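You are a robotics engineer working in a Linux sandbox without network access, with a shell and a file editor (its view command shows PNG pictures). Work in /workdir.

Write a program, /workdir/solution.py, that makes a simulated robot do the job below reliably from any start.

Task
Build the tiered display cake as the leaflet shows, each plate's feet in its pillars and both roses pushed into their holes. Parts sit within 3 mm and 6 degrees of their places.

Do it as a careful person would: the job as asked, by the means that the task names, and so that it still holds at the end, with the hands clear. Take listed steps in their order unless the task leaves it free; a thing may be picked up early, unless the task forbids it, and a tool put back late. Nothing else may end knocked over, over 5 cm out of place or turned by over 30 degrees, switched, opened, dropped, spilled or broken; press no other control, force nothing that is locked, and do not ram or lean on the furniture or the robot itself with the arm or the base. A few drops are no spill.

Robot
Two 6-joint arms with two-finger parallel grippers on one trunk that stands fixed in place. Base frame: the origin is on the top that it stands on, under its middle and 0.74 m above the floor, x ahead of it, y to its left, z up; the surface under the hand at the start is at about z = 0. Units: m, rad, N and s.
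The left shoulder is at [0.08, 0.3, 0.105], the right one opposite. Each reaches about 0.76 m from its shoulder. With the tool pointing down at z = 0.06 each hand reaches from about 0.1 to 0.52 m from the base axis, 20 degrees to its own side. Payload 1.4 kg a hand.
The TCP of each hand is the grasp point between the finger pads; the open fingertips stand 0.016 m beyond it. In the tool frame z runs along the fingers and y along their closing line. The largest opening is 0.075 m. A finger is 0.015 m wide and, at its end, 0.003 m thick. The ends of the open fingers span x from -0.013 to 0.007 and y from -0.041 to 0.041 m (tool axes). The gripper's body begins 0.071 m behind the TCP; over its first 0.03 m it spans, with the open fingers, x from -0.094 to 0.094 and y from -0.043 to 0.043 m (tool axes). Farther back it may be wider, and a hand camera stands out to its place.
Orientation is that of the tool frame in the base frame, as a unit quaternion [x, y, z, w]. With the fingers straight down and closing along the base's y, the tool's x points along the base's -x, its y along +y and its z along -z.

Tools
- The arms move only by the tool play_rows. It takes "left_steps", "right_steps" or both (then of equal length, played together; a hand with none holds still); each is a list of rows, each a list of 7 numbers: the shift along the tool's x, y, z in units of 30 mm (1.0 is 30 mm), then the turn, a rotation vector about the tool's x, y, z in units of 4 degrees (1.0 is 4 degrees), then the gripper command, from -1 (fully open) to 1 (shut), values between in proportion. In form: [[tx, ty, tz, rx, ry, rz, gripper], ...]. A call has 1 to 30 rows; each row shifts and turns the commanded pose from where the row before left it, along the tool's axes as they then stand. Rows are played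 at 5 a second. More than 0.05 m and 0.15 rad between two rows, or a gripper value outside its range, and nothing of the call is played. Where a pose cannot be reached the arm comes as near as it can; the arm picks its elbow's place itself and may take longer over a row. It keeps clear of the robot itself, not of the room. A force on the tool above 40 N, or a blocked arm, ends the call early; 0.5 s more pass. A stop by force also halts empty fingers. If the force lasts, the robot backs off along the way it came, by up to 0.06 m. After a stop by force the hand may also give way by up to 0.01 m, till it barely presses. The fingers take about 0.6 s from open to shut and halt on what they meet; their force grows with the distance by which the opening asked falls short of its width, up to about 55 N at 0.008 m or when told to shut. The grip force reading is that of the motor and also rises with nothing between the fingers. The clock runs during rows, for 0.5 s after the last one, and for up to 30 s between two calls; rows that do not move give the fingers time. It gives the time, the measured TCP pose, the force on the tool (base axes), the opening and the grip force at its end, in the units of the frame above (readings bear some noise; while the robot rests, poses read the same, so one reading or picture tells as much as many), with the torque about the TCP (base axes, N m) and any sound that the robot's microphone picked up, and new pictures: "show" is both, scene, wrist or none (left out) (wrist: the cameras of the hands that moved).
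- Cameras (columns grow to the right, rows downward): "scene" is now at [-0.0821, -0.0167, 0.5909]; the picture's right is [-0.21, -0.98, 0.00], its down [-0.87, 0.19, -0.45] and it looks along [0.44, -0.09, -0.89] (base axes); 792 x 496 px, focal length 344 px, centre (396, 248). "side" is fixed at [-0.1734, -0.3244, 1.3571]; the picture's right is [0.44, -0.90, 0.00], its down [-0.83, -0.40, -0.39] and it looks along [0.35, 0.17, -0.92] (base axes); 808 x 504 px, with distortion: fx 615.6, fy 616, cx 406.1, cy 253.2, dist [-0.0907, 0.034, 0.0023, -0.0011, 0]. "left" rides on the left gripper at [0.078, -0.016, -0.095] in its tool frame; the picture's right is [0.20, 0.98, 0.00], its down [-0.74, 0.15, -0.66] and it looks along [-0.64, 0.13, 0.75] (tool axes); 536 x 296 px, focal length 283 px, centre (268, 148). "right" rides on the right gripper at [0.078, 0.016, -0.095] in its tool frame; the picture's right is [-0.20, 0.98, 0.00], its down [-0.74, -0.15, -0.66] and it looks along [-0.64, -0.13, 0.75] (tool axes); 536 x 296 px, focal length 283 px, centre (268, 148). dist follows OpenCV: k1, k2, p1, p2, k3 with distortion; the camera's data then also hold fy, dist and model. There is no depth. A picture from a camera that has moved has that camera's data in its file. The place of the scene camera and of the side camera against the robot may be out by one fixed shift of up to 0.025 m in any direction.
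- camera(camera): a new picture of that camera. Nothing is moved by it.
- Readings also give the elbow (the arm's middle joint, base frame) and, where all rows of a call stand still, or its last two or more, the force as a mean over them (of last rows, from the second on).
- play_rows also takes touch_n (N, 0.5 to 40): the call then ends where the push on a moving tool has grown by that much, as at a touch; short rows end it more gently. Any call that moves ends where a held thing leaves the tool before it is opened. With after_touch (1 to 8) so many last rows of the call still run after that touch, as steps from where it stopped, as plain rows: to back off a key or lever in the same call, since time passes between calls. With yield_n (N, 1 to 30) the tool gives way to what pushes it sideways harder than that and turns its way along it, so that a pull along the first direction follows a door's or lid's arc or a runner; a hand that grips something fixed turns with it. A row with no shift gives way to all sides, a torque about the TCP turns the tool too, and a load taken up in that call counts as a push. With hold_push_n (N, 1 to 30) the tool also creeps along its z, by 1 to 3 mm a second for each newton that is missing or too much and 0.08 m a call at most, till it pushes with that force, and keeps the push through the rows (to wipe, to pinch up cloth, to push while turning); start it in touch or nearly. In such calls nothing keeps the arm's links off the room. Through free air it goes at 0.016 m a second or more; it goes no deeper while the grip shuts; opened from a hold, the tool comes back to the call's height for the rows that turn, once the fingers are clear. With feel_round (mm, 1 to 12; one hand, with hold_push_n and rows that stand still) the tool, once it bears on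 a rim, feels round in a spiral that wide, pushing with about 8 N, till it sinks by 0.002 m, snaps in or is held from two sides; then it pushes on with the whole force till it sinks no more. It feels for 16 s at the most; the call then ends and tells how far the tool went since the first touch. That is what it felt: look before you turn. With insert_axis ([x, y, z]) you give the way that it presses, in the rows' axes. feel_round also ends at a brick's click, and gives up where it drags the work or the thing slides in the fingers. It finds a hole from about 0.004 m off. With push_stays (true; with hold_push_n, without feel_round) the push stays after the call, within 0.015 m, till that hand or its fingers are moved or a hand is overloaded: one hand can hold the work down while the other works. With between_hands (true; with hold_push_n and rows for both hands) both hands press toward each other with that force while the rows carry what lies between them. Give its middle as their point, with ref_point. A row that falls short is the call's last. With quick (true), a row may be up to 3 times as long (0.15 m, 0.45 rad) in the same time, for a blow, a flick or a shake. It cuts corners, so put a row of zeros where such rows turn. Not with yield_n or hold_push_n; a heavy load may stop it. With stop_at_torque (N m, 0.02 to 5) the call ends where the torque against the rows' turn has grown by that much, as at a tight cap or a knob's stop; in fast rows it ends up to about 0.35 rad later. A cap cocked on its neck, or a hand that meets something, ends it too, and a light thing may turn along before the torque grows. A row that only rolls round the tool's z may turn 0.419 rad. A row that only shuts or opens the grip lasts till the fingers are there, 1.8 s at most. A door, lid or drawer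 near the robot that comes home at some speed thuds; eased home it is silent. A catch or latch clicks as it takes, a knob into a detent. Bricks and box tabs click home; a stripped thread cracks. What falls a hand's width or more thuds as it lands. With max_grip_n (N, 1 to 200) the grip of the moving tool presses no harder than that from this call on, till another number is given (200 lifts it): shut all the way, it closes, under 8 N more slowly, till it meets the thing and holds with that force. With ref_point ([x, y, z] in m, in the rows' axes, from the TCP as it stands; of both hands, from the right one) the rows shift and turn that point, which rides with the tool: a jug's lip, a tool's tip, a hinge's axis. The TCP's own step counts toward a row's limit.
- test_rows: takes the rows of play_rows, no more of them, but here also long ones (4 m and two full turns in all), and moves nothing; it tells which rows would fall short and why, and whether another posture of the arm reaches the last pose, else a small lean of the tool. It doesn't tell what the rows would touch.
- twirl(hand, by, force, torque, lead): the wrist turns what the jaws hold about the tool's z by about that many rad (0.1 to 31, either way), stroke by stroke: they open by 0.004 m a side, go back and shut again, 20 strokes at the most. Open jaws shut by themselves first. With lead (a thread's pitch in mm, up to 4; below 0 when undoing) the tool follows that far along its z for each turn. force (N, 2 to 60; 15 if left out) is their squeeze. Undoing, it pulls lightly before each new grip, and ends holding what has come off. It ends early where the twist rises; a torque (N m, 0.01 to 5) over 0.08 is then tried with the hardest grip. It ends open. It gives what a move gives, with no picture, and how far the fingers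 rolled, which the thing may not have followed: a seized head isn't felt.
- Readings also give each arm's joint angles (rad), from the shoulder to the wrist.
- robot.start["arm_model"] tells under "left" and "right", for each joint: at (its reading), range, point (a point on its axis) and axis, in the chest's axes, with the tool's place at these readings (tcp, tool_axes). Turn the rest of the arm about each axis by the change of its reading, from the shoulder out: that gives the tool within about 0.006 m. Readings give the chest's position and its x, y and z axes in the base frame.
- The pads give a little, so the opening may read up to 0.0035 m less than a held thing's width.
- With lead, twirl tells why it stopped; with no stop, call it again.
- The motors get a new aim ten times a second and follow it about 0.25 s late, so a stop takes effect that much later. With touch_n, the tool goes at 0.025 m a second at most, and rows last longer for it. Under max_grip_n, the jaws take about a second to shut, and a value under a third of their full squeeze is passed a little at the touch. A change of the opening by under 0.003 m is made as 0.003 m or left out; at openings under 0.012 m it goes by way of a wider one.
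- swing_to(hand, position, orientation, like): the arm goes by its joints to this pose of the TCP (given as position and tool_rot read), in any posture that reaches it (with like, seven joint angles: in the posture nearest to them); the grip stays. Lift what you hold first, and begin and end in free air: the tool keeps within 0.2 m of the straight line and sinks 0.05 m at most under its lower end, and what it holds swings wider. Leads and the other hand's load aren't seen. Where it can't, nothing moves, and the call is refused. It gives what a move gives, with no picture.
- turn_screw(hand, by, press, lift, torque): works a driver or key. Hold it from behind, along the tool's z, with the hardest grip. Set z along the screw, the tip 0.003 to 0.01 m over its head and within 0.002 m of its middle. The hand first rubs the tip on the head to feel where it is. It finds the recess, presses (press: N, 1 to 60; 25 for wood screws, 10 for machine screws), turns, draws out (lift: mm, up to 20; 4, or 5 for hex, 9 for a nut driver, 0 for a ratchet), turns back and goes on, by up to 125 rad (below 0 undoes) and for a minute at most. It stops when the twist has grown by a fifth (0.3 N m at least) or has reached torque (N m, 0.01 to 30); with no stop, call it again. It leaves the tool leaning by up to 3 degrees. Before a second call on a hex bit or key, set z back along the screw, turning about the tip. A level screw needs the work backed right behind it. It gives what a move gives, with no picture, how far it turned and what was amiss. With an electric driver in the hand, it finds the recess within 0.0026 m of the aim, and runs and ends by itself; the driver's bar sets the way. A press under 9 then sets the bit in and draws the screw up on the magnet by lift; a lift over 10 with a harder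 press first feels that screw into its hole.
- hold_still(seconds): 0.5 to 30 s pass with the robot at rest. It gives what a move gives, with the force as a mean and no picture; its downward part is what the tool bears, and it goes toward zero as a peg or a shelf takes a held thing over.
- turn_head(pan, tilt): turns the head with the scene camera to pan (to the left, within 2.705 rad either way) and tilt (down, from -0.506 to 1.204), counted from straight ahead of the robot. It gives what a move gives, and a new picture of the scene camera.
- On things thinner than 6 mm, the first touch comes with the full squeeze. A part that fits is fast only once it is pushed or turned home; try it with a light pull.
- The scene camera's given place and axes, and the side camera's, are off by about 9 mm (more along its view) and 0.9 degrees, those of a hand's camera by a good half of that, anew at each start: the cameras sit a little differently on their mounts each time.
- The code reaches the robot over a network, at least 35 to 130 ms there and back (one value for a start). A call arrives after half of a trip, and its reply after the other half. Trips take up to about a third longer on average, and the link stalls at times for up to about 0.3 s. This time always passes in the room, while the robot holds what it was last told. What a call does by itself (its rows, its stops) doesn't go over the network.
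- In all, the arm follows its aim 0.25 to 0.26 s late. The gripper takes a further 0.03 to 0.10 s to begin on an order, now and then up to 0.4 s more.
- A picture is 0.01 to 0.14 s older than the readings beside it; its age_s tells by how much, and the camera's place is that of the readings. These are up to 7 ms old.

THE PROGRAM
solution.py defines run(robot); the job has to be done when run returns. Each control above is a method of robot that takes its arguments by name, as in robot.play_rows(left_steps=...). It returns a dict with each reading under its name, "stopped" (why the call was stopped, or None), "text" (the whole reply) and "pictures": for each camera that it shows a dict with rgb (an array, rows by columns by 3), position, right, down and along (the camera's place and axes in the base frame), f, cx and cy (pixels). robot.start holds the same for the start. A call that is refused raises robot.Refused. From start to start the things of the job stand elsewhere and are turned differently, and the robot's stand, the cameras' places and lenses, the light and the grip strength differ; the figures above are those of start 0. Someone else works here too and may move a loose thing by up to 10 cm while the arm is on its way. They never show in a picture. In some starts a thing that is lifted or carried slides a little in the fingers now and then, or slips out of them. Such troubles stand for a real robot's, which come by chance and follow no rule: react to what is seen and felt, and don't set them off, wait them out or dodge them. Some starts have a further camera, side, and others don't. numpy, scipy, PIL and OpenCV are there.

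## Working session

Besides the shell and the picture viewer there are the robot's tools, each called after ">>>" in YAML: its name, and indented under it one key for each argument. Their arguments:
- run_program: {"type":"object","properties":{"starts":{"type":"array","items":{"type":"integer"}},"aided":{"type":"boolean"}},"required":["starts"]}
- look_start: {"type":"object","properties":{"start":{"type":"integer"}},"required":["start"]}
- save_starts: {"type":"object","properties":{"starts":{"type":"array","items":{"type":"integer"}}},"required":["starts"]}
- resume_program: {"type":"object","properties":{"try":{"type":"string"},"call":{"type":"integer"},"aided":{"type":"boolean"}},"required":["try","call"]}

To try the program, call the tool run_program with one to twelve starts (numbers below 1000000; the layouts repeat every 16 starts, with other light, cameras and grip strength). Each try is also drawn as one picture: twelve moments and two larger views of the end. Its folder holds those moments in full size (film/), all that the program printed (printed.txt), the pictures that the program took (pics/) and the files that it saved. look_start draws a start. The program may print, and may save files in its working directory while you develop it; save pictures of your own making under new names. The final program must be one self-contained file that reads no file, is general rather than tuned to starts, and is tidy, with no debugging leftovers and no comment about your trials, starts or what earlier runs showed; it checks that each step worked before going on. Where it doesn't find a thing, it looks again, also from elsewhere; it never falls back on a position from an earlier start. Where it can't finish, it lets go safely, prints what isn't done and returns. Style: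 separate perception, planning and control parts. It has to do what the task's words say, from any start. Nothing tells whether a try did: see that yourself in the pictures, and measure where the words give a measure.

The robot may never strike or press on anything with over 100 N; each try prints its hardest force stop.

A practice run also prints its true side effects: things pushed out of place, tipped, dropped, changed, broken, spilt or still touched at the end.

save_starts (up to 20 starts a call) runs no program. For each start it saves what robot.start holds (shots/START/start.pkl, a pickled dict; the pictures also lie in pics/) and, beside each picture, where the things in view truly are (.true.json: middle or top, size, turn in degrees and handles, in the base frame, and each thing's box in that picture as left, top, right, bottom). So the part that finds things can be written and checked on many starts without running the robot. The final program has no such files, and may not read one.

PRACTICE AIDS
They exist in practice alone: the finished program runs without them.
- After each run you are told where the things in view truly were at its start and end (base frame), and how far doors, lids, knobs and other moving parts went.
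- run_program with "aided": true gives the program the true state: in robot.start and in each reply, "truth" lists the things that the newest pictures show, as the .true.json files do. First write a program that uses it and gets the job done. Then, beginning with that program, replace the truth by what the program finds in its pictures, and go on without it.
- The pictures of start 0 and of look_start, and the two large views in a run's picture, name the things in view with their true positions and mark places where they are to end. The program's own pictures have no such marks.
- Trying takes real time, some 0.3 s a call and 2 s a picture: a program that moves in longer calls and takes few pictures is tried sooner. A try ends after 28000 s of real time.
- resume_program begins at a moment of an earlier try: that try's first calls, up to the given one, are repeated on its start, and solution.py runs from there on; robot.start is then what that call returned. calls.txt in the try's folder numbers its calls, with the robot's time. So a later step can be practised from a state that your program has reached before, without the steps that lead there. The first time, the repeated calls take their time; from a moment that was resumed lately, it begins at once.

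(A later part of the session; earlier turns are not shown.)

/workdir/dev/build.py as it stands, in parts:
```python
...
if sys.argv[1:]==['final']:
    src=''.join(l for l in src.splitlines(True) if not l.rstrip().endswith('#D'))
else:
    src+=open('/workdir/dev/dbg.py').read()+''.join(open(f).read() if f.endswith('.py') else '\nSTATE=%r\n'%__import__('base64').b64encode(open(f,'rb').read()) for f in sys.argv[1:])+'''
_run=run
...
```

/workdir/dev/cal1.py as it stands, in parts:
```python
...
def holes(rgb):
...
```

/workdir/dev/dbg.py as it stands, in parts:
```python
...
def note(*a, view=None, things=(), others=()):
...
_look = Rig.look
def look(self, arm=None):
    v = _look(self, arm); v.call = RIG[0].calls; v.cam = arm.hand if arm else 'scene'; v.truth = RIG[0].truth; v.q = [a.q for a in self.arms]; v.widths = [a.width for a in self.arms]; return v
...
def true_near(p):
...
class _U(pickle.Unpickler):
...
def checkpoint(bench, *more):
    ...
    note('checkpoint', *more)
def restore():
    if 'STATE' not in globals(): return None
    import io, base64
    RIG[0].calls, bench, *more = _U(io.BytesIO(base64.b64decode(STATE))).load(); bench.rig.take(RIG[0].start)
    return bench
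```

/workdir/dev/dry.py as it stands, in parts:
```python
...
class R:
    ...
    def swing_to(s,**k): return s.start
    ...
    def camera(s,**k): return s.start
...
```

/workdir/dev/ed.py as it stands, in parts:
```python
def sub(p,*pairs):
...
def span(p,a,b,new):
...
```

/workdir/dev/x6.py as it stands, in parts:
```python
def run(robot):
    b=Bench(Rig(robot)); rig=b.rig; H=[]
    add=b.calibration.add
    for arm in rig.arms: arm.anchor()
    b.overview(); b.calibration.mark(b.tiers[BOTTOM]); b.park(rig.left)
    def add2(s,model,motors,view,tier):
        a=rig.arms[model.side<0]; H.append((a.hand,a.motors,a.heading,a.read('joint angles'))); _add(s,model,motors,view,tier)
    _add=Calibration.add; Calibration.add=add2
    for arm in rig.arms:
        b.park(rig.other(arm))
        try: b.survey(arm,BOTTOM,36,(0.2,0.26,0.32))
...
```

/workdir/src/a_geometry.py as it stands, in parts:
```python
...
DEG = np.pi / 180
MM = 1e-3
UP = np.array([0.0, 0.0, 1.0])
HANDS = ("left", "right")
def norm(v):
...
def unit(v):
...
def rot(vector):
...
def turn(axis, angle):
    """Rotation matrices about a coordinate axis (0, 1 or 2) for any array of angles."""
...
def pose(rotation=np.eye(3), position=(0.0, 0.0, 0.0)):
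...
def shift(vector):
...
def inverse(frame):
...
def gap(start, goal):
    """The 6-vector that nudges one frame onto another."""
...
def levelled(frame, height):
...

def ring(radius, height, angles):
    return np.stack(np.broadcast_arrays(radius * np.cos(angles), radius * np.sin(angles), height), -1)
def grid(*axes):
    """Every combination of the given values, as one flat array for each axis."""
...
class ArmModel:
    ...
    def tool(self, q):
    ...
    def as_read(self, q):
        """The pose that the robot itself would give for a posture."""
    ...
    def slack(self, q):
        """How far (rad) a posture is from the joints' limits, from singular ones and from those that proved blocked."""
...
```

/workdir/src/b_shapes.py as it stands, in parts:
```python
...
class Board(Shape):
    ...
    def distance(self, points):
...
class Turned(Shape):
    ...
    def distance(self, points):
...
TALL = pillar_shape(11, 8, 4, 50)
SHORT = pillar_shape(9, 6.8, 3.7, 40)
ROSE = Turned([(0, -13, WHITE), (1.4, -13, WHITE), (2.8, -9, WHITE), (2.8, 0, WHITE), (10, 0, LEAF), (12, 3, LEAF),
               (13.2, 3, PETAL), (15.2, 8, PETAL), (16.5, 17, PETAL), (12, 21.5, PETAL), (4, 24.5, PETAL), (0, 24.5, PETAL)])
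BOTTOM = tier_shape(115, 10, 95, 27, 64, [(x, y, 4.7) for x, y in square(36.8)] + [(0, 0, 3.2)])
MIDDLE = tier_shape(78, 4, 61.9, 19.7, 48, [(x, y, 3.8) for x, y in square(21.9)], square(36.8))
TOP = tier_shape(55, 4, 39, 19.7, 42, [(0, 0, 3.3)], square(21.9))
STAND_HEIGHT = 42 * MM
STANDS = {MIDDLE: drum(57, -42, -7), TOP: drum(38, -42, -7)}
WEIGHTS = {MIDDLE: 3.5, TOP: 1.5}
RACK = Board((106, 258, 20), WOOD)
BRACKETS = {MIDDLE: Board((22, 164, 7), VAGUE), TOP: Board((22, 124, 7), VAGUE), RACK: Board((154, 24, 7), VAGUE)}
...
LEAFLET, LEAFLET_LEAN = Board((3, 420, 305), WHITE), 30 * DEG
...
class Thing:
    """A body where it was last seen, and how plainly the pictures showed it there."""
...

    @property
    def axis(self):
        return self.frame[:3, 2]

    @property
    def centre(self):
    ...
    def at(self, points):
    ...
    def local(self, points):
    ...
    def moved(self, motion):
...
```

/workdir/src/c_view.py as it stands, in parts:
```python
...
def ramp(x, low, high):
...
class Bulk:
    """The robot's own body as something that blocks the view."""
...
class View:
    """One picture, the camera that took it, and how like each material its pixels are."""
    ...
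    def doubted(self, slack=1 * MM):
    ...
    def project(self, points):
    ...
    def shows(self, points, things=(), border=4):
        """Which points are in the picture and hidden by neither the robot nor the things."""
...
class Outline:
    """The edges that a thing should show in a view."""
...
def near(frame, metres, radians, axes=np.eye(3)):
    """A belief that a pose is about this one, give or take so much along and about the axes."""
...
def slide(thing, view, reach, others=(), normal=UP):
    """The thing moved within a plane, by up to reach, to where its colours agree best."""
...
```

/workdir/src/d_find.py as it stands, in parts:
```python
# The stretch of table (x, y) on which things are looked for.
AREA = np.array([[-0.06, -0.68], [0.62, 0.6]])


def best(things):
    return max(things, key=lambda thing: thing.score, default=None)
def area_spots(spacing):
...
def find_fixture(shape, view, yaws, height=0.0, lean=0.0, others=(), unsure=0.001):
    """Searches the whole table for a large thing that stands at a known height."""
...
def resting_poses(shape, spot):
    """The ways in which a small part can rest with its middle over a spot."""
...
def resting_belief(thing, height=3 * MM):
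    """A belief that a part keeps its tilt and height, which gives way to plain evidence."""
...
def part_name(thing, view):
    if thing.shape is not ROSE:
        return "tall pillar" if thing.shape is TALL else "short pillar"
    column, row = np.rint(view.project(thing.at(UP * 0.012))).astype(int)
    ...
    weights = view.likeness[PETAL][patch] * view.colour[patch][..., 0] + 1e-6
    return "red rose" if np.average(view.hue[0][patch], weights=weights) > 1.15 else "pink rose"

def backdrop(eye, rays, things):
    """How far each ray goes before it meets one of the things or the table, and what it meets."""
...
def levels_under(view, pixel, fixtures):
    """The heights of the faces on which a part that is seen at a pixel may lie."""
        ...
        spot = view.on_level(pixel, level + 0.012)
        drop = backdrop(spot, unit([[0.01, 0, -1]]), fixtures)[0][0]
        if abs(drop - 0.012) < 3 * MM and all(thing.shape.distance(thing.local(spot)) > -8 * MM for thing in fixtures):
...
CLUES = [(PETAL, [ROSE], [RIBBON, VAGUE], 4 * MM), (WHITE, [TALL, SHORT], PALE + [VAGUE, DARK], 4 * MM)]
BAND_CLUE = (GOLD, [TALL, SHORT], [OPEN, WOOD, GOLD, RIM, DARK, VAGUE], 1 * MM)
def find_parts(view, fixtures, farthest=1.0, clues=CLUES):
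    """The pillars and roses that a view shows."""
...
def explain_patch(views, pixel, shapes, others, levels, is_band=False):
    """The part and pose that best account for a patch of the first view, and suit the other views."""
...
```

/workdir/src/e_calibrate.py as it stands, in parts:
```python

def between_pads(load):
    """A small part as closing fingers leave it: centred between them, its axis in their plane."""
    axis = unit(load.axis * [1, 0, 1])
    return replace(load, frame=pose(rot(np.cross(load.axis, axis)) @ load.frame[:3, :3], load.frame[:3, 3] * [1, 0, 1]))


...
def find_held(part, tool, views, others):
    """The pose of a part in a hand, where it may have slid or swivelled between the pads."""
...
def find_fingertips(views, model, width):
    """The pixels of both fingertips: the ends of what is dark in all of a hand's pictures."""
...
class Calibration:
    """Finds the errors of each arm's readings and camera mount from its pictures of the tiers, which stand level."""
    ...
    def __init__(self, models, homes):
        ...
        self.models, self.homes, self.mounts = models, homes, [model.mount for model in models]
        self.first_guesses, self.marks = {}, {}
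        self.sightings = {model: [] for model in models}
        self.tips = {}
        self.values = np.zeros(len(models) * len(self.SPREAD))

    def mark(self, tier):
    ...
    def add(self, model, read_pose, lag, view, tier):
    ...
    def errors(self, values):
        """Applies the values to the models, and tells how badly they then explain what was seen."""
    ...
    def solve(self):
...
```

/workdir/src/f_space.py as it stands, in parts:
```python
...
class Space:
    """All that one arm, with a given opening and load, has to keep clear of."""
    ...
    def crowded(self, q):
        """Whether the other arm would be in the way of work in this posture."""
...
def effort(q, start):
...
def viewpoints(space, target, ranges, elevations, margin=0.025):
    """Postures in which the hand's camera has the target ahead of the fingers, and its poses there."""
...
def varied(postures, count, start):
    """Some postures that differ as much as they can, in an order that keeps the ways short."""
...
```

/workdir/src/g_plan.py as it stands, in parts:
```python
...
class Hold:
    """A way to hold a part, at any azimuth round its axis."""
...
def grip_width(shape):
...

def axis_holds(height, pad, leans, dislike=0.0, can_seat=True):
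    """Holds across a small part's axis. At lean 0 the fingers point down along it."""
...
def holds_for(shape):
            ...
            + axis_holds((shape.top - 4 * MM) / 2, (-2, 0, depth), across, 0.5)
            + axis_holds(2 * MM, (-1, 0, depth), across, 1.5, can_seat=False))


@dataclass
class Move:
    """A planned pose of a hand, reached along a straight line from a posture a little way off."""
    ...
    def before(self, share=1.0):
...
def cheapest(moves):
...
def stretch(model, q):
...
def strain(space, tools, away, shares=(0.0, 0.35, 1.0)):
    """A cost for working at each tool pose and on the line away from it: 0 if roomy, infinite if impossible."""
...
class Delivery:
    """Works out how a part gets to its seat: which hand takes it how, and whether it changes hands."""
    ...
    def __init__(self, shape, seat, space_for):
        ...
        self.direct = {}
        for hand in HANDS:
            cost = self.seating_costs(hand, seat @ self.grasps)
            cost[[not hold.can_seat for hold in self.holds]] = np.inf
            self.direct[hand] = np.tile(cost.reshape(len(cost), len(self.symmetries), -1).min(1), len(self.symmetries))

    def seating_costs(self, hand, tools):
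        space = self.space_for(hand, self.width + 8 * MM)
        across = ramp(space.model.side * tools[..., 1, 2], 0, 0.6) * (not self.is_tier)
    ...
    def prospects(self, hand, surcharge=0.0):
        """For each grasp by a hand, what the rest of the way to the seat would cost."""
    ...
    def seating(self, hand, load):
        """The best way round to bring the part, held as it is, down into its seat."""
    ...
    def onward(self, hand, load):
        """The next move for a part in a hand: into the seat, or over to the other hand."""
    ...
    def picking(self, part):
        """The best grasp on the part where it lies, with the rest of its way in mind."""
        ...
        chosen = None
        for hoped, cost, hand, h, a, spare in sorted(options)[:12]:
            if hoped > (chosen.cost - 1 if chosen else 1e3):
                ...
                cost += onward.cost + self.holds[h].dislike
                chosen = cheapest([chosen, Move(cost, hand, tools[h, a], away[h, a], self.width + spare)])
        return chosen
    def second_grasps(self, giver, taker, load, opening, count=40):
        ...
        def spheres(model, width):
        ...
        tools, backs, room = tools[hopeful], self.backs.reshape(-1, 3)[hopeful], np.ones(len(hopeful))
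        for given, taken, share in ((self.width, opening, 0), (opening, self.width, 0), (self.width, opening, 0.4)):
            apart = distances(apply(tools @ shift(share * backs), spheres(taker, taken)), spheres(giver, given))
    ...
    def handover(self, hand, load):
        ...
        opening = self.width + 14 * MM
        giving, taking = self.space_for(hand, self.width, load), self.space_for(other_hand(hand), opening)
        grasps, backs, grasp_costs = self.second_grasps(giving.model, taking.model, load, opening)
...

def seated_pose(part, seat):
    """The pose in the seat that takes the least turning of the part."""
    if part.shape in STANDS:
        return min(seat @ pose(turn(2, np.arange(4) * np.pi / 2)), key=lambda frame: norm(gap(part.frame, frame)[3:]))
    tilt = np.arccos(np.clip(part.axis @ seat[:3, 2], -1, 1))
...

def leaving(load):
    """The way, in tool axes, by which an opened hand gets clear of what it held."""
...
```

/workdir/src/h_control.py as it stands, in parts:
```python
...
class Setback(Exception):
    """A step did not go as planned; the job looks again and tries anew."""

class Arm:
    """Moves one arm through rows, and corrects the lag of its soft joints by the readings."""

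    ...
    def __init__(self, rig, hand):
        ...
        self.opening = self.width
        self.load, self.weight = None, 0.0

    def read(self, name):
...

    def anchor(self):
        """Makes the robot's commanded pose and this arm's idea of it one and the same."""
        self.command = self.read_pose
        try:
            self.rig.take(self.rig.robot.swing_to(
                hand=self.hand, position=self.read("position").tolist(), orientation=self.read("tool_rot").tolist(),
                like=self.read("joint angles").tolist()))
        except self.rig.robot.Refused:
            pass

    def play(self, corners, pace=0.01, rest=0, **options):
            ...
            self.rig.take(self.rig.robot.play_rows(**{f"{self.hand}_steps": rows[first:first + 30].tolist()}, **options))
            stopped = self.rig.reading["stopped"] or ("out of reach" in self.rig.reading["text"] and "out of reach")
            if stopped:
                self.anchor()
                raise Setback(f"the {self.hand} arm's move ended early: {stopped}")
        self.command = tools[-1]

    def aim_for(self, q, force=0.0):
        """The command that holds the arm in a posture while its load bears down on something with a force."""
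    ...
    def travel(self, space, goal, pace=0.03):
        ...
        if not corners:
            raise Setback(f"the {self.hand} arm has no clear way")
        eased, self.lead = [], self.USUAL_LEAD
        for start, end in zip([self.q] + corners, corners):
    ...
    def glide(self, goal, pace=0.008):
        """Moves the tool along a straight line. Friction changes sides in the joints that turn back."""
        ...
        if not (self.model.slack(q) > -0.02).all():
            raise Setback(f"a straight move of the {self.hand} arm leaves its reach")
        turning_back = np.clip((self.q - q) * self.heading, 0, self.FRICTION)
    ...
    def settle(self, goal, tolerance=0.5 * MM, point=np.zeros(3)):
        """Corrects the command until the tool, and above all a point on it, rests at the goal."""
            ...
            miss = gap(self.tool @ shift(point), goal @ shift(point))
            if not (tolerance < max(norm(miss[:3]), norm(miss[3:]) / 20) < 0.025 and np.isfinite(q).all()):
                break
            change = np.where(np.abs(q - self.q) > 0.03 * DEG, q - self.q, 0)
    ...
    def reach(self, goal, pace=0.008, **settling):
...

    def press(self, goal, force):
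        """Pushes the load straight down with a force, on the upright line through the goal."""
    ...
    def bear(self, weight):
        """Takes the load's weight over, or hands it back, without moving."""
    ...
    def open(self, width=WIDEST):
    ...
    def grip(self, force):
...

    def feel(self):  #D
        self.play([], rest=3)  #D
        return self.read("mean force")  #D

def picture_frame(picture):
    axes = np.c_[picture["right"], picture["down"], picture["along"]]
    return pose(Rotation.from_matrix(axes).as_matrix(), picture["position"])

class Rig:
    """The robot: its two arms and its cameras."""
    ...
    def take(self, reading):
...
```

```bash
cd /workdir && python3 - <<'E'
exec(open('dev/ed.py').read())
# ---- planning
sub('src/g_plan.py',
("""def axis_holds(""",'''def held_width(load):
    """The opening of the fingers round a load."""
    return load.shape.top - load.shape.bottom if end_to_end(load) else grip_width(load.shape)


def axis_holds('''),
("""            + axis_holds(2 * MM, (-1, 0, depth), across, 1.5, can_seat=False))""",
"""            + axis_holds(2 * MM, (-1, 0, depth), across, 1.5, can_seat=False)
            + [Hold(pose(turn(0, side * np.pi / 2), shape.middle) @ shift(-depth * MM * UP), -0.035 * UP, 2.0, False)
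               for side in (1, -1)])"""),
("""        for hand in HANDS:
            for spare, penalty in ((16 * MM, 0.0), (7 * MM, 1.5)):
                cost, sound = slant + penalty, np.isfinite(slant)
                cost[sound] += strain(self.space_for(hand, self.width + spare, ignored=[part]), tools[sound], away[sound])
                total = cost + self.prospects(hand)
                options += [(total[h, a], cost[h, a], hand, h, a, spare) for h, a in enumerate(total.argmin(1))]
""","""        widths = np.array([held_width(Thing(self.shape, inverse(hold.tool))) for hold in self.holds])
        for hand in HANDS:
            for spare, penalty in ((16 * MM, 0.0), (7 * MM, 1.5)):
                cost, openings = slant + penalty, np.minimum(widths + spare, WIDEST)
                for opening in set(openings):
                    sound = np.isfinite(slant) & (openings == opening)[:, None]
                    cost[sound] += strain(self.space_for(hand, opening, ignored=[part]), tools[sound], away[sound])
                total = cost + self.prospects(hand)
                options += [(total[h, a], cost[h, a], hand, h, a, openings[h]) for h, a in enumerate(total.argmin(1))]
"""),
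("hand, h, a, spare in sorted","hand, h, a, opening in sorted"),("away[h, a], self.width + spare)","away[h, a], opening)"),
("""        for given, taken, share in ((self.width, opening, 0), (opening, self.width, 0), (self.width, opening, 0.4)):""",
"""        for given, taken, share in ((held_width(load), opening, 0), (released_width(load), self.width, 0), (held_width(load), opening, 0.4)):"""),
("self.space_for(hand, self.width, load), self","self.space_for(hand, held_width(load), load), self"),
("""def seated_pose(""",'''def setting_down(space, hand):
    """The best way to lay the small part that a hand holds on a free piece of the table."""
    spots = area_spots(0.06)
    room = np.min([thing.shape.distance(thing.local(spots + 0.01 * UP)) for thing in space.things], 0)
    remote = 5 * norm(spots - [0.25, 0, 0]) + 10 * ramp(room, 0.075, 0.04)
    spots = spots[np.argsort(remote)[:8]]
    lying = np.array([frame for frame in resting_poses(space.load.shape, np.zeros(3)) if abs(frame[2, 2]) < 0.7])
    spun = lying[:, None] @ pose(turn(2, np.arange(0, 360, 15) * DEG)) @ inverse(space.load.frame)
    tools = (shift(spots)[:, None] @ spun[spun[..., 2, 2] < 0.1]).reshape(-1, 4, 4)
    cost = strain(Space(space.model, space.things, None, space.width + 10 * MM), tools, 0.04 * UP) + tools[:, 2, 2]
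    return cheapest([Move(cost.min(), hand, tools[cost.argmin()], 0.04 * UP)])


def seated_pose('''),
("def leaving(",'''def released_width(load):
    return min(held_width(load) + (14 if load.shape in STANDS else 8) * MM, WIDEST)


def leaving('''))
sub('src/e_calibrate.py',('''def between_pads(load):
    """A small part as closing fingers leave it: centred between them, its axis in their plane."""
    axis = unit(load.axis * [1, 0, 1])
    return replace(load, frame=pose(rot(np.cross(load.axis, axis)) @ load.frame[:3, :3], load.frame[:3, 3] * [1, 0, 1]))
''','''def end_to_end(load):
    return load.shape in (TALL, SHORT) and abs(load.axis[1]) > 0.7


def between_pads(load):
    """A small part as closing fingers leave it: centred between them and squared up by them."""
    axis = unit(load.axis * ([0, 1, 0] if end_to_end(load) else [1, 0, 1]))
    turned = rot(np.cross(load.axis, axis)) @ load.frame[:3, :3]
    return replace(load, frame=pose(turned, load.centre * [1, 0, 1]) @ shift(-load.shape.middle))
'''))
# ---- control
sub('src/h_control.py',
('''class Arm:
''','''class Blocked(Setback):
    """An arm could not get to where it was sent, but touched nothing."""


class Arm:
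'''),
("        self.load, self.weight = None, 0.0\n","        self.load, self.weight, self.way_out = None, 0.0, None\n"),
('''    def anchor(self):''','''    @property
    def holds(self):
        return bool(self.load) and self.width > (1.5 if self.load.shape in STANDS else 4) * MM

    def anchor(self):'''),
('''        self.command = self.read_pose
        try:
            self.rig.take(self.rig.robot.swing_to(
                hand=self.hand, position=self.read("position").tolist(), orientation=self.read("tool_rot").tolist(),
                like=self.read("joint angles").tolist()))
        except self.rig.robot.Refused:
            pass
''','''        self.weight *= self.holds
        self.command = self.model.as_read(self.aim_for(self.q))
        with suppress(self.rig.robot.Refused):
            self.rig.take(self.rig.robot.swing_to(
                hand=self.hand, position=self.command[:3, 3].tolist(), like=self.read("joint angles").tolist(),
                orientation=Rotation.from_matrix(self.command[:3, :3]).as_quat().tolist()))
'''),
('''            stopped = self.rig.reading["stopped"] or ("out of reach" in self.rig.reading["text"] and "out of reach")
            if stopped:
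                self.anchor()
                raise Setback(f"the {self.hand} arm's move ended early: {stopped}")
''','''            stopped = self.rig.reading["stopped"]
            if stopped or "out of reach" in self.rig.reading["text"]:
                self.anchor()
                raise (Setback if stopped else Blocked)(f"the {self.hand} arm's move ended early: {stopped or 'out of reach'}")
'''),
('''raise Setback(f"the {self.hand} arm has no clear way")
        eased, self.lead = [], self.USUAL_LEAD''','''raise Blocked(f"the {self.hand} arm has no clear way")
        eased, self.lead, self.way_out = [], self.USUAL_LEAD, None'''),
('''            raise Setback(f"a straight move''','''            self.model.shunned.append(self.q)
            raise Blocked(f"a straight move'''),
('''            if not (tolerance < max(norm(miss[:3]), norm(miss[3:]) / 20) < 0.025 and np.isfinite(q).all()):
''','''            settled = max(norm(miss[:3] / tolerance), norm(miss[3:] / tolerance) / 20) < 1
            if settled or norm(miss[:3]) > 0.025 or not np.isfinite(q).all():
'''),
('''    def press(self''','''    def withdraw(self):
        """Goes back along the straight line by which the hand went in among things."""
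        if self.way_out is not None:
            self.glide(self.way_out, 0.006)
        self.way_out = None

    def press(self'''))
span('src/h_control.py',"\n    def feel(self):  #D","\n\ndef picture_frame","")
E
cat > src/i_scene.py <<'E'


# ======================================================================================
# The job
# ======================================================================================

class Bench:
    """Keeps track of what is where, by taking the cameras to where they see it."""

    SCAN = np.c_[tuple(grid([0.42, 0.17], [0.42, 0.2, -0.02, -0.24, -0.46], [0.0]))]

    def __init__(self, rig):
        self.rig = rig
        self.calibration = Calibration([arm.model for arm in rig.arms], [arm.read_pose for arm in rig.arms])
        self.tiers, self.furniture = {}, {}
        self.loose, self.seated = [], []
        self.floor, self.head = 0.135, None
        self.unrest, self.random = 0, np.random.default_rng(0)

    @property
    def fixtures(self):
        return list(self.tiers.values()) + list(self.furniture.values()) + self.seated

    @property
    def things(self):
        return self.fixtures + self.loose

    def besides(self, *ignored):
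        return [thing for thing in self.things if thing not in ignored]

    def forget(self, part):
        self.loose = [other for other in self.loose if other is not part]
        self.tiers.pop(part.shape, None)

    def remember(self, part, instead_of=None):
        self.forget(instead_of or part)
        if part.shape in TIER_NAMES:
            self.tiers[part.shape] = part
        else:
            self.loose.append(part)
        return part

    # ---- Getting about ----

    @staticmethod
    def bulk_of(arm, drops=(0.0,)):
        space = Space(arm.model, [], None, arm.width, arm.load)
        radii = space.radii + 12 * MM * (space.group < 5)
        return np.concatenate([space.spheres(arm.q) - drop * UP for drop in drops]), np.tile(radii, len(drops))

    def space(self, arm):
        return Space(arm.model, self.things, self.bulk_of(self.rig.other(arm)), arm.width, arm.load, self.floor)

    def go(self, arm, q):
        """Takes an arm to a posture. The other arm makes way if it has to and can."""
        other, pace = self.rig.other(arm), 0.012 if arm.weight else 0.03
        if other.load or not self.space(arm).crowded(q):
            with suppress(Blocked):
                return arm.travel(self.space(arm), q, pace)
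        try:
            self.park(arm if other.load else other)
            return arm.travel(self.space(arm), q, pace)
        except Blocked:
            arm.model.shunned.append(q)
            raise

    def park(self, arm):
        side = arm.model.side
        q = arm.model.solve(pose(turn(2, 0.3 * side) @ turn(1, 135 * DEG), [0.28, 0.39 * side, 0.27]))
        if effort(arm.q, q) > 0.05:
            arm.travel(self.space(arm), q)

    def look(self, arm=None):
        return self.rig.look(arm) if arm else self.rig.look().placed(self.head)

    def lookouts(self, arm, target, ranges, elevations, sights, dislike, others):
        """Postures from which an arm's camera sees a target, each with its cost and the share of sights hidden."""
        other = self.rig.other(arm)
        space = Space(arm.model, self.things, other.load and self.bulk_of(other, (0, 0.035)), floor=self.floor)
        postures, cameras = viewpoints(space, target, ranges, elevations)
        outward = cameras[:, :3, 3] - target
        cost = (0.3 * effort(postures, arm.q) + 4 * norm(outward) + dislike(unit(outward)) + 0.3 * stretch(arm.model, postures)
                + self.unrest * unit(outward) @ unit(self.random.normal(size=3)))
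        for n in np.argsort(cost)[:150]:
            bodies = [(arm.model, postures[n], WIDEST)] + [(other.model, other.q, other.width)] * bool(other.load)
            hidden = 1 - View(arm.first_picture, cameras[n], Bulk(bodies)).shows(sights, others).mean()
            if hidden < 0.7:
                yield cost[n] + 4 * hidden, arm, postures[n]
            if not hidden:
                break

    def watch(self, arms, target, ranges, elevations, sights=None, dislike=lambda outward: 0, ignored=()):
        """Takes a picture of a target with one of the arms, from the handiest place that has a clear sight of it."""
        sights = target[None] if sights is None else sights
        for places in ((ranges, elevations), ((0.2, 0.26, 0.33, 0.4), (8, 20, 35, 50, 65))):
            choices = [choice for arm in arms for choice in self.lookouts(arm, target, *places, sights, dislike, self.besides(*ignored))]
            if choices:
                _, arm, q = min(choices, key=lambda choice: choice[0])
                self.go(arm, q)
                arm.open()
                return self.look(arm)
        raise Blocked("no camera can get a sight of the place")

    def look_down(self, spot, ranges, ignored=None):
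        return self.watch(self.rig.arms, spot, ranges, (45, 58, 70), dislike=lambda outward: -4 * outward[:, 2],
                          ignored=ignored or self.things)

    # ---- Getting to know the place ----

    def explore(self):
        """Finds the large things and calibrates both arms by them; begins anew if that goes wrong."""
        for arm in self.rig.arms:
            arm.anchor()
        for self.unrest, pan in enumerate((0.0, 0.0, 0.5, -0.5)):
            self.calibration.reset()
            try:
                if self.unrest:
                    for arm in self.rig.arms:
                        self.park(arm)
                    self.rig.turn_head(pan)
                self.overview()
                self.calibration.mark(self.tiers[BOTTOM])
                self.park(self.rig.left)
                for arm in self.rig.arms:
                    self.park(self.rig.other(arm))
                    self.survey(arm, BOTTOM, 10, (0.2, 0.26, 0.32))
                self.find_tiers()
                note("calibrated", list(self.tiers.values()))  #D
                for arm in self.rig.arms:
                    self.park(arm)
                self.overview(self.tiers[BOTTOM])
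                self.floor = 0.075
                return
            except Setback as setback:
                print(f"looking round: {setback}")
                note("SETBACK", setback)  #D
        raise Setback("the tiers could not be found")

    def overview(self, cake=None):
        """Finds the bottom tier, the leaflet and the rack from the head, and the head's true pose by that tier."""
        view = self.rig.look()
        seen = find_fixture(BOTTOM, view, QUARTER, unsure=0.012)
        if not seen or seen.score < 0.5:
            raise Setback("the bottom tier is not in sight")
        cake = cake or self.remember(replace(seen, frame=levelled(seen.frame, 0.0)))
        view.frame = self.head = cake.frame @ inverse(nearest_turn(seen.frame, cake.frame)) @ view.frame
        for shape, yaws, lean in ((LEAFLET, range(-30, 31, 6), LEAFLET_LEAN), (RACK, range(-90, 90, 10), 0)):
            found = find_fixture(shape, view, np.array(yaws) * DEG, lean=lean, others=[cake])
            if found and found.score > 0.4:
                self.furniture[shape] = found
        if RACK in self.furniture:
            self.furniture[BRACKETS[RACK]] = Thing(BRACKETS[RACK], self.furniture[RACK].frame)
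        note("overview", seen, [t for t in self.furniture.values() if t.score])  #D

    def survey(self, arm, shape, count, ranges):
        """Calibrates an arm by pictures of a tier from many sides."""
        calibration, views, misfits = self.calibration, [], []
        postures, _ = viewpoints(self.space(arm), self.tiers[shape].at(UP * shape.top), ranges, (25, 40, 55, 70, 85), 0.04)
        for q in varied(postures[arm.model.slack(postures) > 0.15], count, arm.q):
            with suppress(Blocked):
                self.go(arm, q)
            views.append(self.look(arm))
            others = self.besides(self.tiers[shape])
            guess = slide(self.tiers[shape], views[-1], 0.06 if len(calibration.sightings[arm.model]) < 3 else 0.02, others)
            seen = fit(guess, views[-1:], near(guess.frame, 0.02, 0.06), others, (12, 8, 5, 3, 2))
            if seen.score > 0.55:
                calibration.add(arm.model, arm.read_pose, arm.lag, views[-1], seen)
                tips = find_fingertips(views, arm.model, arm.width) if len(views) > 4 else None
                if tips is not None:
                    calibration.tips[arm.model] = views[-1], arm.width, tips
                misfits.append(calibration.solve())
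                self.tiers.update(calibration.marks)
            note("cal", arm.hand, guess.score, seen.score, misfits[-1:], view=views[-1], things=[seen])  #D
        if len(misfits) < count // 2 or misfits[-1] > 2.5:
            raise Setback(f"the {arm.hand} camera's pictures of the {TIER_NAMES[shape]} do not agree")

    def find_tiers(self):
        """Looks for the two tiers on their stands: beside the bottom tier first, then all over the table."""
        self.tiers = {BOTTOM: self.tiers[BOTTOM]}
        self.furniture = {shape: thing for shape, thing in self.furniture.items() if shape in (RACK, LEAFLET)}
        for spot in [self.tiers[BOTTOM].centre + [0.06, -0.25, 0.03], *self.SCAN[::-1]]:
            missing = [shape for shape in STANDS if shape not in self.tiers]
            view = missing and self.look_down(spot, (0.3, 0.34))
            for shape in missing:
                tier = find_fixture(shape, view, QUARTER if shape is MIDDLE else [0.0], STAND_HEIGHT, others=self.fixtures)
                note("tier", tier, view=view, things=[tier])  #D
                if tier and tier.score > 0.5:
                    self.calibration.mark(self.remember(replace(tier, frame=levelled(tier.frame, STAND_HEIGHT))))
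        if len(self.tiers) < 3:
            raise Setback("a tier is not in sight")
        for shape in STANDS:
            self.survey(self.rig.arms[int(self.tiers[shape].centre[1] < 0)], shape, 3, (0.19, 0.24))
        for shape in STANDS:
            self.furniture[STANDS[shape]] = Thing(STANDS[shape], self.tiers[shape].frame)
            self.furniture[BRACKETS[shape]] = Thing(BRACKETS[shape], shift(self.tiers[shape].centre * [1, 1, 0]))

    # ---- Finding parts ----

    def take_stock(self, view, farthest, clues=CLUES):
        """Replaces what is known of the loose parts by what a view shows of them."""
        found = find_parts(view, self.fixtures, farthest, clues)
        note("stock", found, view=view, things=found, others=self.fixtures)  #D

        def outdated(part):
            in_sight = Outline(part, view, self.fixtures).share > 0.9 and norm(part.centre - view.eye) < farthest - 0.05
            return in_sight and (BAND_CLUE in clues or not self.on_a_tier(part)) or any(
                norm(part.centre - new.centre) < 0.02 and (new.shape is ROSE) == (part.shape is ROSE) for new in found)
        self.loose = [part for part in self.loose if not outdated(part)] + found
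        return found

    def on_a_tier(self, part):
        return any(norm(tier.local(part.centre)[:2]) < tier.shape.radius + 0.01 for tier in self.tiers.values())

    def search(self, names):
        """Looks over the table and the tiers, with the head and then with the hands, until these parts are known."""
        def all_known():
            return not Counter(names) - Counter(part.name for part in self.loose)

        for arm in self.rig.arms:
            self.park(arm)
        self.take_stock(self.look(), 1.0)
        places = [(tier.at(UP * tier.shape.top), (0.22, 0.26), CLUES + [BAND_CLUE]) for tier in self.tiers.values() if self.seated]
        for spot, ranges, clues in [(spot, (0.3, 0.34, 0.4), CLUES) for spot in self.SCAN] + places:
            if all_known():
                break
            with suppress(Blocked):
                self.take_stock(self.look_down(spot, ranges), 0.5, clues)

    def locate(self, name, passed_over=0):
        """A loose part of this name, freshly seen from above and from the side, and those views."""
        def room_round(part):
            return self.on_a_tier(part) + min(other.shape.distance(other.local(part.centre)) for other in self.besides(part))

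        known = sorted((part for part in self.loose if part.name == name), key=room_round, reverse=True)
        if not known:
            raise Setback("it is nowhere in sight")
        rough = known[passed_over % len(known)]
        above = self.look_down(rough.centre, (0.21, 0.25, 0.3), self.loose)
        self.forget(rough)
        found = self.take_stock(above, norm(above.eye - rough.centre) + 0.13, CLUES + [BAND_CLUE] * self.on_a_tier(rough))
        part = min((part for part in found if part.name == name), key=lambda part: norm(part.centre - rough.centre), default=None)
        if not part:
            raise Setback("it is not where it was")
        aside = self.watch(self.rig.arms, part.centre, (0.16, 0.2, 0.25), (30, 42, 55), part.at(part.shape.spheres[0]),
                           lambda outward: 3 * outward @ unit(above.eye - part.centre), [part])
        views, pixel = [above.doubted(), aside.doubted()], above.project(part.centre)
        seen = best([explain_patch(views, pixel, [part.shape], self.besides(part), levels_under(above, pixel, self.fixtures)),
                     fit(part, views, resting_belief(part), self.besides(part))])
        note("located", part, seen, true_near(seen.centre), view=views, things=[seen], others=self.besides(part))  #D
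        if seen.score < 0.35:
            self.forget(part)
            raise Setback("two pictures of it do not agree")
        return self.remember(replace(seen, name=name), part), views

    def locate_tier(self, rough):
        """A tier that is not yet built in, freshly seen, and the view of it."""
        view, others = self.look_down(rough.centre, (0.22, 0.26, 0.3)), self.besides(self.tiers.get(rough.shape))
        guess = slide(rough, view, 0.02, others)
        seen = fit(guess, [view], near(guess.frame, [0.01, 0.01, 0.3 * MM], [0.002, 0.002, 0.1]), others, (10, 6, 4, 2.5, 2))
        if seen.score < 0.5:
            found = [find_fixture(rough.shape, view, QUARTER, height, others=others, unsure=0.03) for height in np.arange(0.007, 0.22, 0.035)]
            seen = best([seen] + [tier for tier in found if tier])
        note("tier located", seen, true_near(seen.centre), view=view, things=[seen], others=others)  #D
        if seen.score < 0.5:
            raise Setback("it is not where it was")
        self.remember(seen)
        self.take_stock(view, 0.4)
        return seen, [view]

    def follow_cake(self):
        """Looks whether the bottom tier was moved, and if so moves all that is built on it along."""
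        cake, seen = self.tiers[BOTTOM], find_fixture(BOTTOM, self.look(), QUARTER)
        note("follow", seen)  #D
        if seen and seen.score > 0.5 and norm(seen.centre - cake.centre) > 4 * MM:
            motion = nearest_turn(levelled(seen.frame, 0.0), cake.frame) @ inverse(cake.frame)
            for thing in [thing for thing in self.things if norm(cake.local(thing.centre)[:2]) < 0.09]:
                thing.frame = motion @ thing.frame

    def anchored(self, view, tier):
        """The view with its camera's pose corrected by what it shows of a tier that is in place, or None."""
        others = self.besides(tier) + [arm.held for arm in self.rig.arms if arm.load]
        seen = fit(tier, [view], near(tier.frame, 1.5 * MM, 0.4 * DEG), others)
        note("anchor", seen.score, gap(tier.frame, seen.frame) * ([1e3] * 3 + [57.3] * 3))  #D
        return view.placed(tier.frame @ inverse(seen.frame) @ view.frame, 0.3 * MM) if seen.score > 0.4 else None
E
cat > src/j_job.py <<'E'


@dataclass(eq=False)
class Step:
    """One part, the tier that carries it, and its place on that tier."""
    name: str
    shape: Turned
    base: Turned
    place: np.ndarray


FAR_FIRST = [3, 0, 2, 1]
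LEAFLET_STEPS = [
    Step("pink rose", ROSE, BOTTOM, BOTTOM.holes[4]),
    *(Step("tall pillar", TALL, BOTTOM, hole) for hole in BOTTOM.holes[FAR_FIRST]),
    Step("middle tier", MIDDLE, BOTTOM, UP * (BOTTOM.top + TALL.top)),
    *(Step("short pillar", SHORT, MIDDLE, hole) for hole in MIDDLE.holes[FAR_FIRST]),
    Step("top tier", TOP, MIDDLE, UP * (MIDDLE.top + SHORT.top)),
    Step("red rose", ROSE, TOP, TOP.holes[0])]


class Fitting:
    """Carries out the first of the steps still to do: takes the part, brings it over its seat, sets it in and checks it."""

    ATTEMPTS = 12

    def __init__(self, bench, steps):
        self.bench, self.rig, self.step = bench, bench.rig, steps[0]
        self.name, self.shape, self.is_tier = self.step.name, self.step.shape, self.step.shape in STANDS
        self.wanted = [step.name for step in steps if step.shape not in STANDS]
        self.last_known = bench.tiers.get(self.shape)
        self.released, self.fallen = False, False
        self.passed_over, self.pushes, self.cameras = 0, 0, []

    @property
    def base(self):
        return self.bench.tiers[self.step.base]

    @property
    def seat(self):
        return self.base.frame @ shift(self.step.place)

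    def miss(self, part):
        """How a part is off its seat: the distance across, the height and the angle."""
        way = gap(seated_pose(part, self.seat), part.frame)
        return np.array([norm(way[:2]), way[2], norm(way[3:])])

    def is_stuck_in(self, part):
        return self.shape is ROSE and (self.miss(part) < [3 * MM, 7 * MM, 20 * DEG]).all()

    def space_for(self, hand, width, load=None, ignored=()):
        return Space(self.rig.arm(hand).model, self.bench.besides(*ignored), None, width, load)

    def carry_out(self):
        for arm in self.rig.arms:
            arm.model.shunned.clear()
        for attempt in range(self.ATTEMPTS):
            self.bench.unrest = min(0.7 * attempt, 2.0)
            try:
                self.recover(afresh=attempt % 4 == 3)
                if not self.released:
                    self.deliver()
                return self.check()
            except Setback as setback:
                print(f"{self.name}: {setback}")
                note("SETBACK", setback)  #D
        raise Setback(f"the {self.name} could not be put in place")

    def deliver(self):
        delivery = Delivery(self.shape, self.seat, self.space_for)
        arm = next((arm for arm in self.rig.arms if arm.load), None) or self.pick(delivery)
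        if not self.is_stuck_in(arm.held):
            arm = self.bring(arm, delivery)
            self.line_up(arm)
        self.push_home(arm)

    # ---- After a setback ----

    def recover(self, afresh=False):
        """Opens the hands that hold nothing, draws the hands back, and notes where a part was lost."""
        for arm in self.rig.arms:
            other = self.rig.other(arm)
            if arm.load and not arm.holds and not other.holds:
                self.last_known, self.fallen, self.cameras = arm.held, True, []
                self.released = (self.miss(arm.held)[:2] < [0.01, 0.06]).all()
            if arm.load and (other.holds or not arm.holds or self.is_stuck_in(arm.held)):
                self.released |= self.is_stuck_in(arm.held)
                arm.open(released_width(arm.load))
            with suppress(Blocked):
                arm.withdraw()
            if arm.load and afresh and not self.is_tier:
                self.set_down(arm)

    def set_down(self, arm):
        """Lays a small part on the table; rests a tier on its stand or else on its pillars."""
        if self.is_tier:
            rests = self.bench.furniture[STANDS[self.shape]].frame @ pose(turn(2, np.arange(0, 90, 10) * DEG))
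            moves = (Delivery(self.shape, rest, self.space_for).seating(arm.hand, arm.load) for rest in [*rests, self.seat])
            move = next(filter(None, moves), None)
        else:
            move = setting_down(self.space_for(arm.hand, arm.width, arm.load), arm.hand)
        if not move:
            raise Setback("there is no way to put it down")
        self.approach(move).glide(move.tool, 0.004)
        self.last_known = self.bench.remember(arm.held)
        self.let_go(arm, arm.tool[:3, :3] @ leaving(arm.load) if self.is_tier else move.away)

    # ---- Taking the part ----

    def find(self):
        bench = self.bench
        if self.is_tier:
            return bench.locate_tier(self.last_known)
        if self.fallen:
            spot = self.last_known.centre - UP * backdrop(self.last_known.centre, DOWN, bench.fixtures)[0]
            bench.take_stock(bench.look_down(spot, (0.24, 0.28)), 0.45, CLUES + [BAND_CLUE] * bench.on_a_tier(self.last_known))
        known = sum(part.name == self.name for part in bench.loose)
        if known < (self.wanted.count(self.name) if self.fallen or self.passed_over else 1):
            bench.search([name for name in self.wanted if name == self.name])
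        self.fallen = False
        return bench.locate(self.name, self.passed_over)

    def approach(self, move, share=1.0):
        arm = self.rig.arm(move.hand)
        if not arm.load:
            arm.open(move.opening)
        self.bench.go(arm, arm.model.solve(move.before(share)))
        arm.settle(move.before(share), 1.5 * MM)
        arm.way_out = move.before(share)
        return arm

    def close_on(self, arm, move, part):
        arm.reach(move.before(0.5), tolerance=1.2 * MM)
        arm.reach(move.tool, tolerance=1 * MM)
        note("closing", gap(arm.tool, move.tool) * ([1e3] * 3 + [57.3] * 3))  #D
        arm.grip(200 if self.is_tier or self.pushes else 30)
        load = part.moved(inverse(arm.tool))
        arm.load = load if self.is_tier else between_pads(load)
        note("gripped", arm.width)  #D
        if not 0.35 * held_width(load) < arm.width < held_width(load) + 6 * MM:
            arm.model.shunned.append(arm.q)
            arm.open(move.opening)
            raise Setback(f"the {arm.hand} hand did not get hold of it")

    def pick(self, delivery):
        bench = self.bench
        part, views = self.find()
        move = delivery.picking(part)
        if not move:
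            self.passed_over += 1
            raise Setback("no hand can take it where it lies")
        note("pick", move.hand, move.cost, move.opening, move.tool[:3, 2], (inverse(move.tool) @ part.frame)[:3, 2:].T.ravel())  #D
        arm = self.approach(move)
        view, others = bench.look(None if self.is_tier else arm), bench.besides(part)
        seen = fit(part, [view.doubted(3 * MM) if self.is_tier else view] + views, resting_belief(part), others)
        score = fit(seen, [view], near(seen.frame, (2 if self.is_tier else 0.5) * MM, 1 * DEG), others, (3, 2)).score
        note("hover", seen, score, true_near(seen.centre), view=view, things=[seen], others=others)  #D
        if Outline(seen, view, others).share > 0.2 and (score < 0.3 or norm(seen.centre - part.centre) > 7 * MM):
            raise Setback("it is no longer where it was")
        if not self.is_tier:
            move.tool = seen.frame @ inverse(part.frame) @ move.tool
            part = bench.remember(seen, part)
        self.close_on(arm, move, part)
        bench.forget(part)
        if self.is_tier:
            arm.bear(WEIGHTS[self.shape])
            arm.way_out = shift(0.025 * UP) @ move.tool
            arm.reach(arm.way_out, 0.004, tolerance=2 * MM)
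        elif not self.is_stuck_in(part):
            arm.withdraw()
            self.study_load(arm, [bench.look(arm)])
        return arm

    # ---- Bringing it to its seat ----

    def study_load(self, arm, views):
        """Finds how the part lies in the hand, and tells whether the views show it."""
        if not arm.holds:
            raise Setback(f"it slipped out of the {arm.hand} hand")
        seen = find_held(arm.held, arm.tool, views, self.bench.things)
        note("held", seen, gap(arm.held.frame, seen.frame) * ([1e3] * 3 + [57.3] * 3), true_near(seen.centre), view=views, things=[seen], others=self.bench.things)  #D
        if seen.score > 0.25:
            arm.load = seen.moved(inverse(arm.tool))
        return seen.score > 0.25

    def study_over_seat(self, arm, views):
        anchored = [self.bench.anchored(view, self.base) for view in views]
        if not any(anchored):
            self.bench.follow_cake()
            raise Setback(f"the {TIER_NAMES[self.step.base]} is not seen where it was")
        if not self.study_load(arm, [exact or view.doubted() for exact, view in zip(anchored, views)]):
            raise Setback("the pictures do not show how it lies in the hand")

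    def bring(self, arm, delivery):
        """Gets the part over its seat, in the sight of the other hand; gives the arm that then holds it."""
        for _ in range(8):
            move, planned = delivery.onward(arm.hand, arm.load), arm.load
            if not move:
                break
            note("onward", move.hand, move.cost, move.offer is not None, move.tool[:3, 2], move.tool[:3, 3])  #D
            if move.offer is not None:
                arm = self.hand_over(arm, move)
                continue
            self.approach(move)
            self.study_over_seat(arm, self.views_of_load(arm))
            if as_planned(planned, arm.load):
                return arm
        raise Setback("there is no way to its seat")

    def views_of_load(self, arm):
        """Pictures of the held part from different sides. The cameras that took the last ones stay there."""
        held, observer = arm.held, self.rig.other(arm)
        views = [] if self.is_tier else [self.bench.look(arm)]
        shown_from = [view.eye for view in views if self.shape is not ROSE]
        self.cameras = [None] + [arm] * len(views)
        for target, ranges, elevations, sights, keep_low in inspections(held):
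            def dislike(outward):
                return keep_low * outward[:, 2] + 3 * sum(np.abs(outward @ unit(eye - target)) for eye in shown_from)
            with suppress(Blocked):
                views.append(self.bench.watch([observer], target, ranges, elevations, sights, dislike))
                shown_from.append(views[-1].eye)
                self.cameras[0] = observer
        return views if self.cameras[0] else views + [self.bench.look()]

    def hand_over(self, giver, move):
        self.bench.go(giver, giver.model.solve(move.offer))
        giver.settle(move.offer, 1.5 * MM)
        planned = giver.load.moved(move.offer)
        views = [view.doubted() for view in self.views_of_load(giver)]
        if not self.study_load(giver, views):
            raise Setback("the pictures do not show how it lies in the hand")
        if not as_planned(planned, giver.held):
            return giver
        grasp = inverse(planned.frame) @ move.tool
        move.tool = giver.held.frame @ grasp
        taker, offered = self.approach(move, 1.3), giver.held
        self.study_load(giver, [self.bench.look(taker), self.bench.look(giver).doubted()])
        if not as_planned(offered, giver.held):
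            return giver
        move.tool = giver.held.frame @ grasp
        self.close_on(taker, move, giver.held)
        if self.is_tier:
            taker.bear(giver.weight)
        taker.way_out = None
        self.let_go(giver, giver.tool[:3, :3] @ leaving(giver.load) * 1.3)
        if not self.is_tier:
            self.study_load(taker, [self.bench.look(taker)])
        return taker

    @staticmethod
    def let_go(arm, away):
        if arm.weight:
            arm.bear(0.0)
        arm.way_out = shift(away) @ arm.tool
        arm.open(released_width(arm.load))
        arm.withdraw()

    # ---- Setting it in ----

    def tool_over_seat(self, arm, height=0.0):
        return shift(height * UP) @ seated_pose(arm.held, self.seat) @ inverse(arm.load.frame)

    def line_up(self, arm):
        """Brings the peg, or the feet, just over the seat."""
        clear, tolerance = 4 * MM - self.shape.bottom, MM * np.array([0.7, 0.7, 2.0])
        arm.reach(self.tool_over_seat(arm, clear + 6 * MM), 0.005, tolerance=2 * tolerance)
        for _ in range(3):
            tip = arm.load.at(UP * self.shape.bottom)
            arm.reach(self.tool_over_seat(arm, clear), 0.004, point=tip, tolerance=tolerance)
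            self.study_over_seat(arm, [self.bench.look(camera) for camera in self.cameras])
            miss = gap(arm.tool @ shift(tip), self.tool_over_seat(arm, clear) @ shift(tip))
            note("aimed", miss * ([1e3] * 3 + [57.3] * 3))  #D
            if norm(miss[:2]) < 1.3 * MM and norm(miss[3:]) < (1.2 if self.is_tier else 2.5) * DEG:
                break

    def push_home(self, arm):
        """Lowers the part into its seat, pushes until it sinks no further, and lets go."""
        home, depth = self.tool_over_seat(arm), -self.shape.bottom
        arm.way_out = self.tool_over_seat(arm, 0.035)
        arm.glide(home, 0.003)
        heights = [np.inf, self.miss(arm.held)[1]]
        note("lowered", heights[-1], gap(arm.tool, home) * ([1e3] * 3 + [57.3] * 3))  #D
        for force in (4, 8, 12, 16, 20, 24, 28, 32) if self.shape is ROSE else (2, 4, 6):
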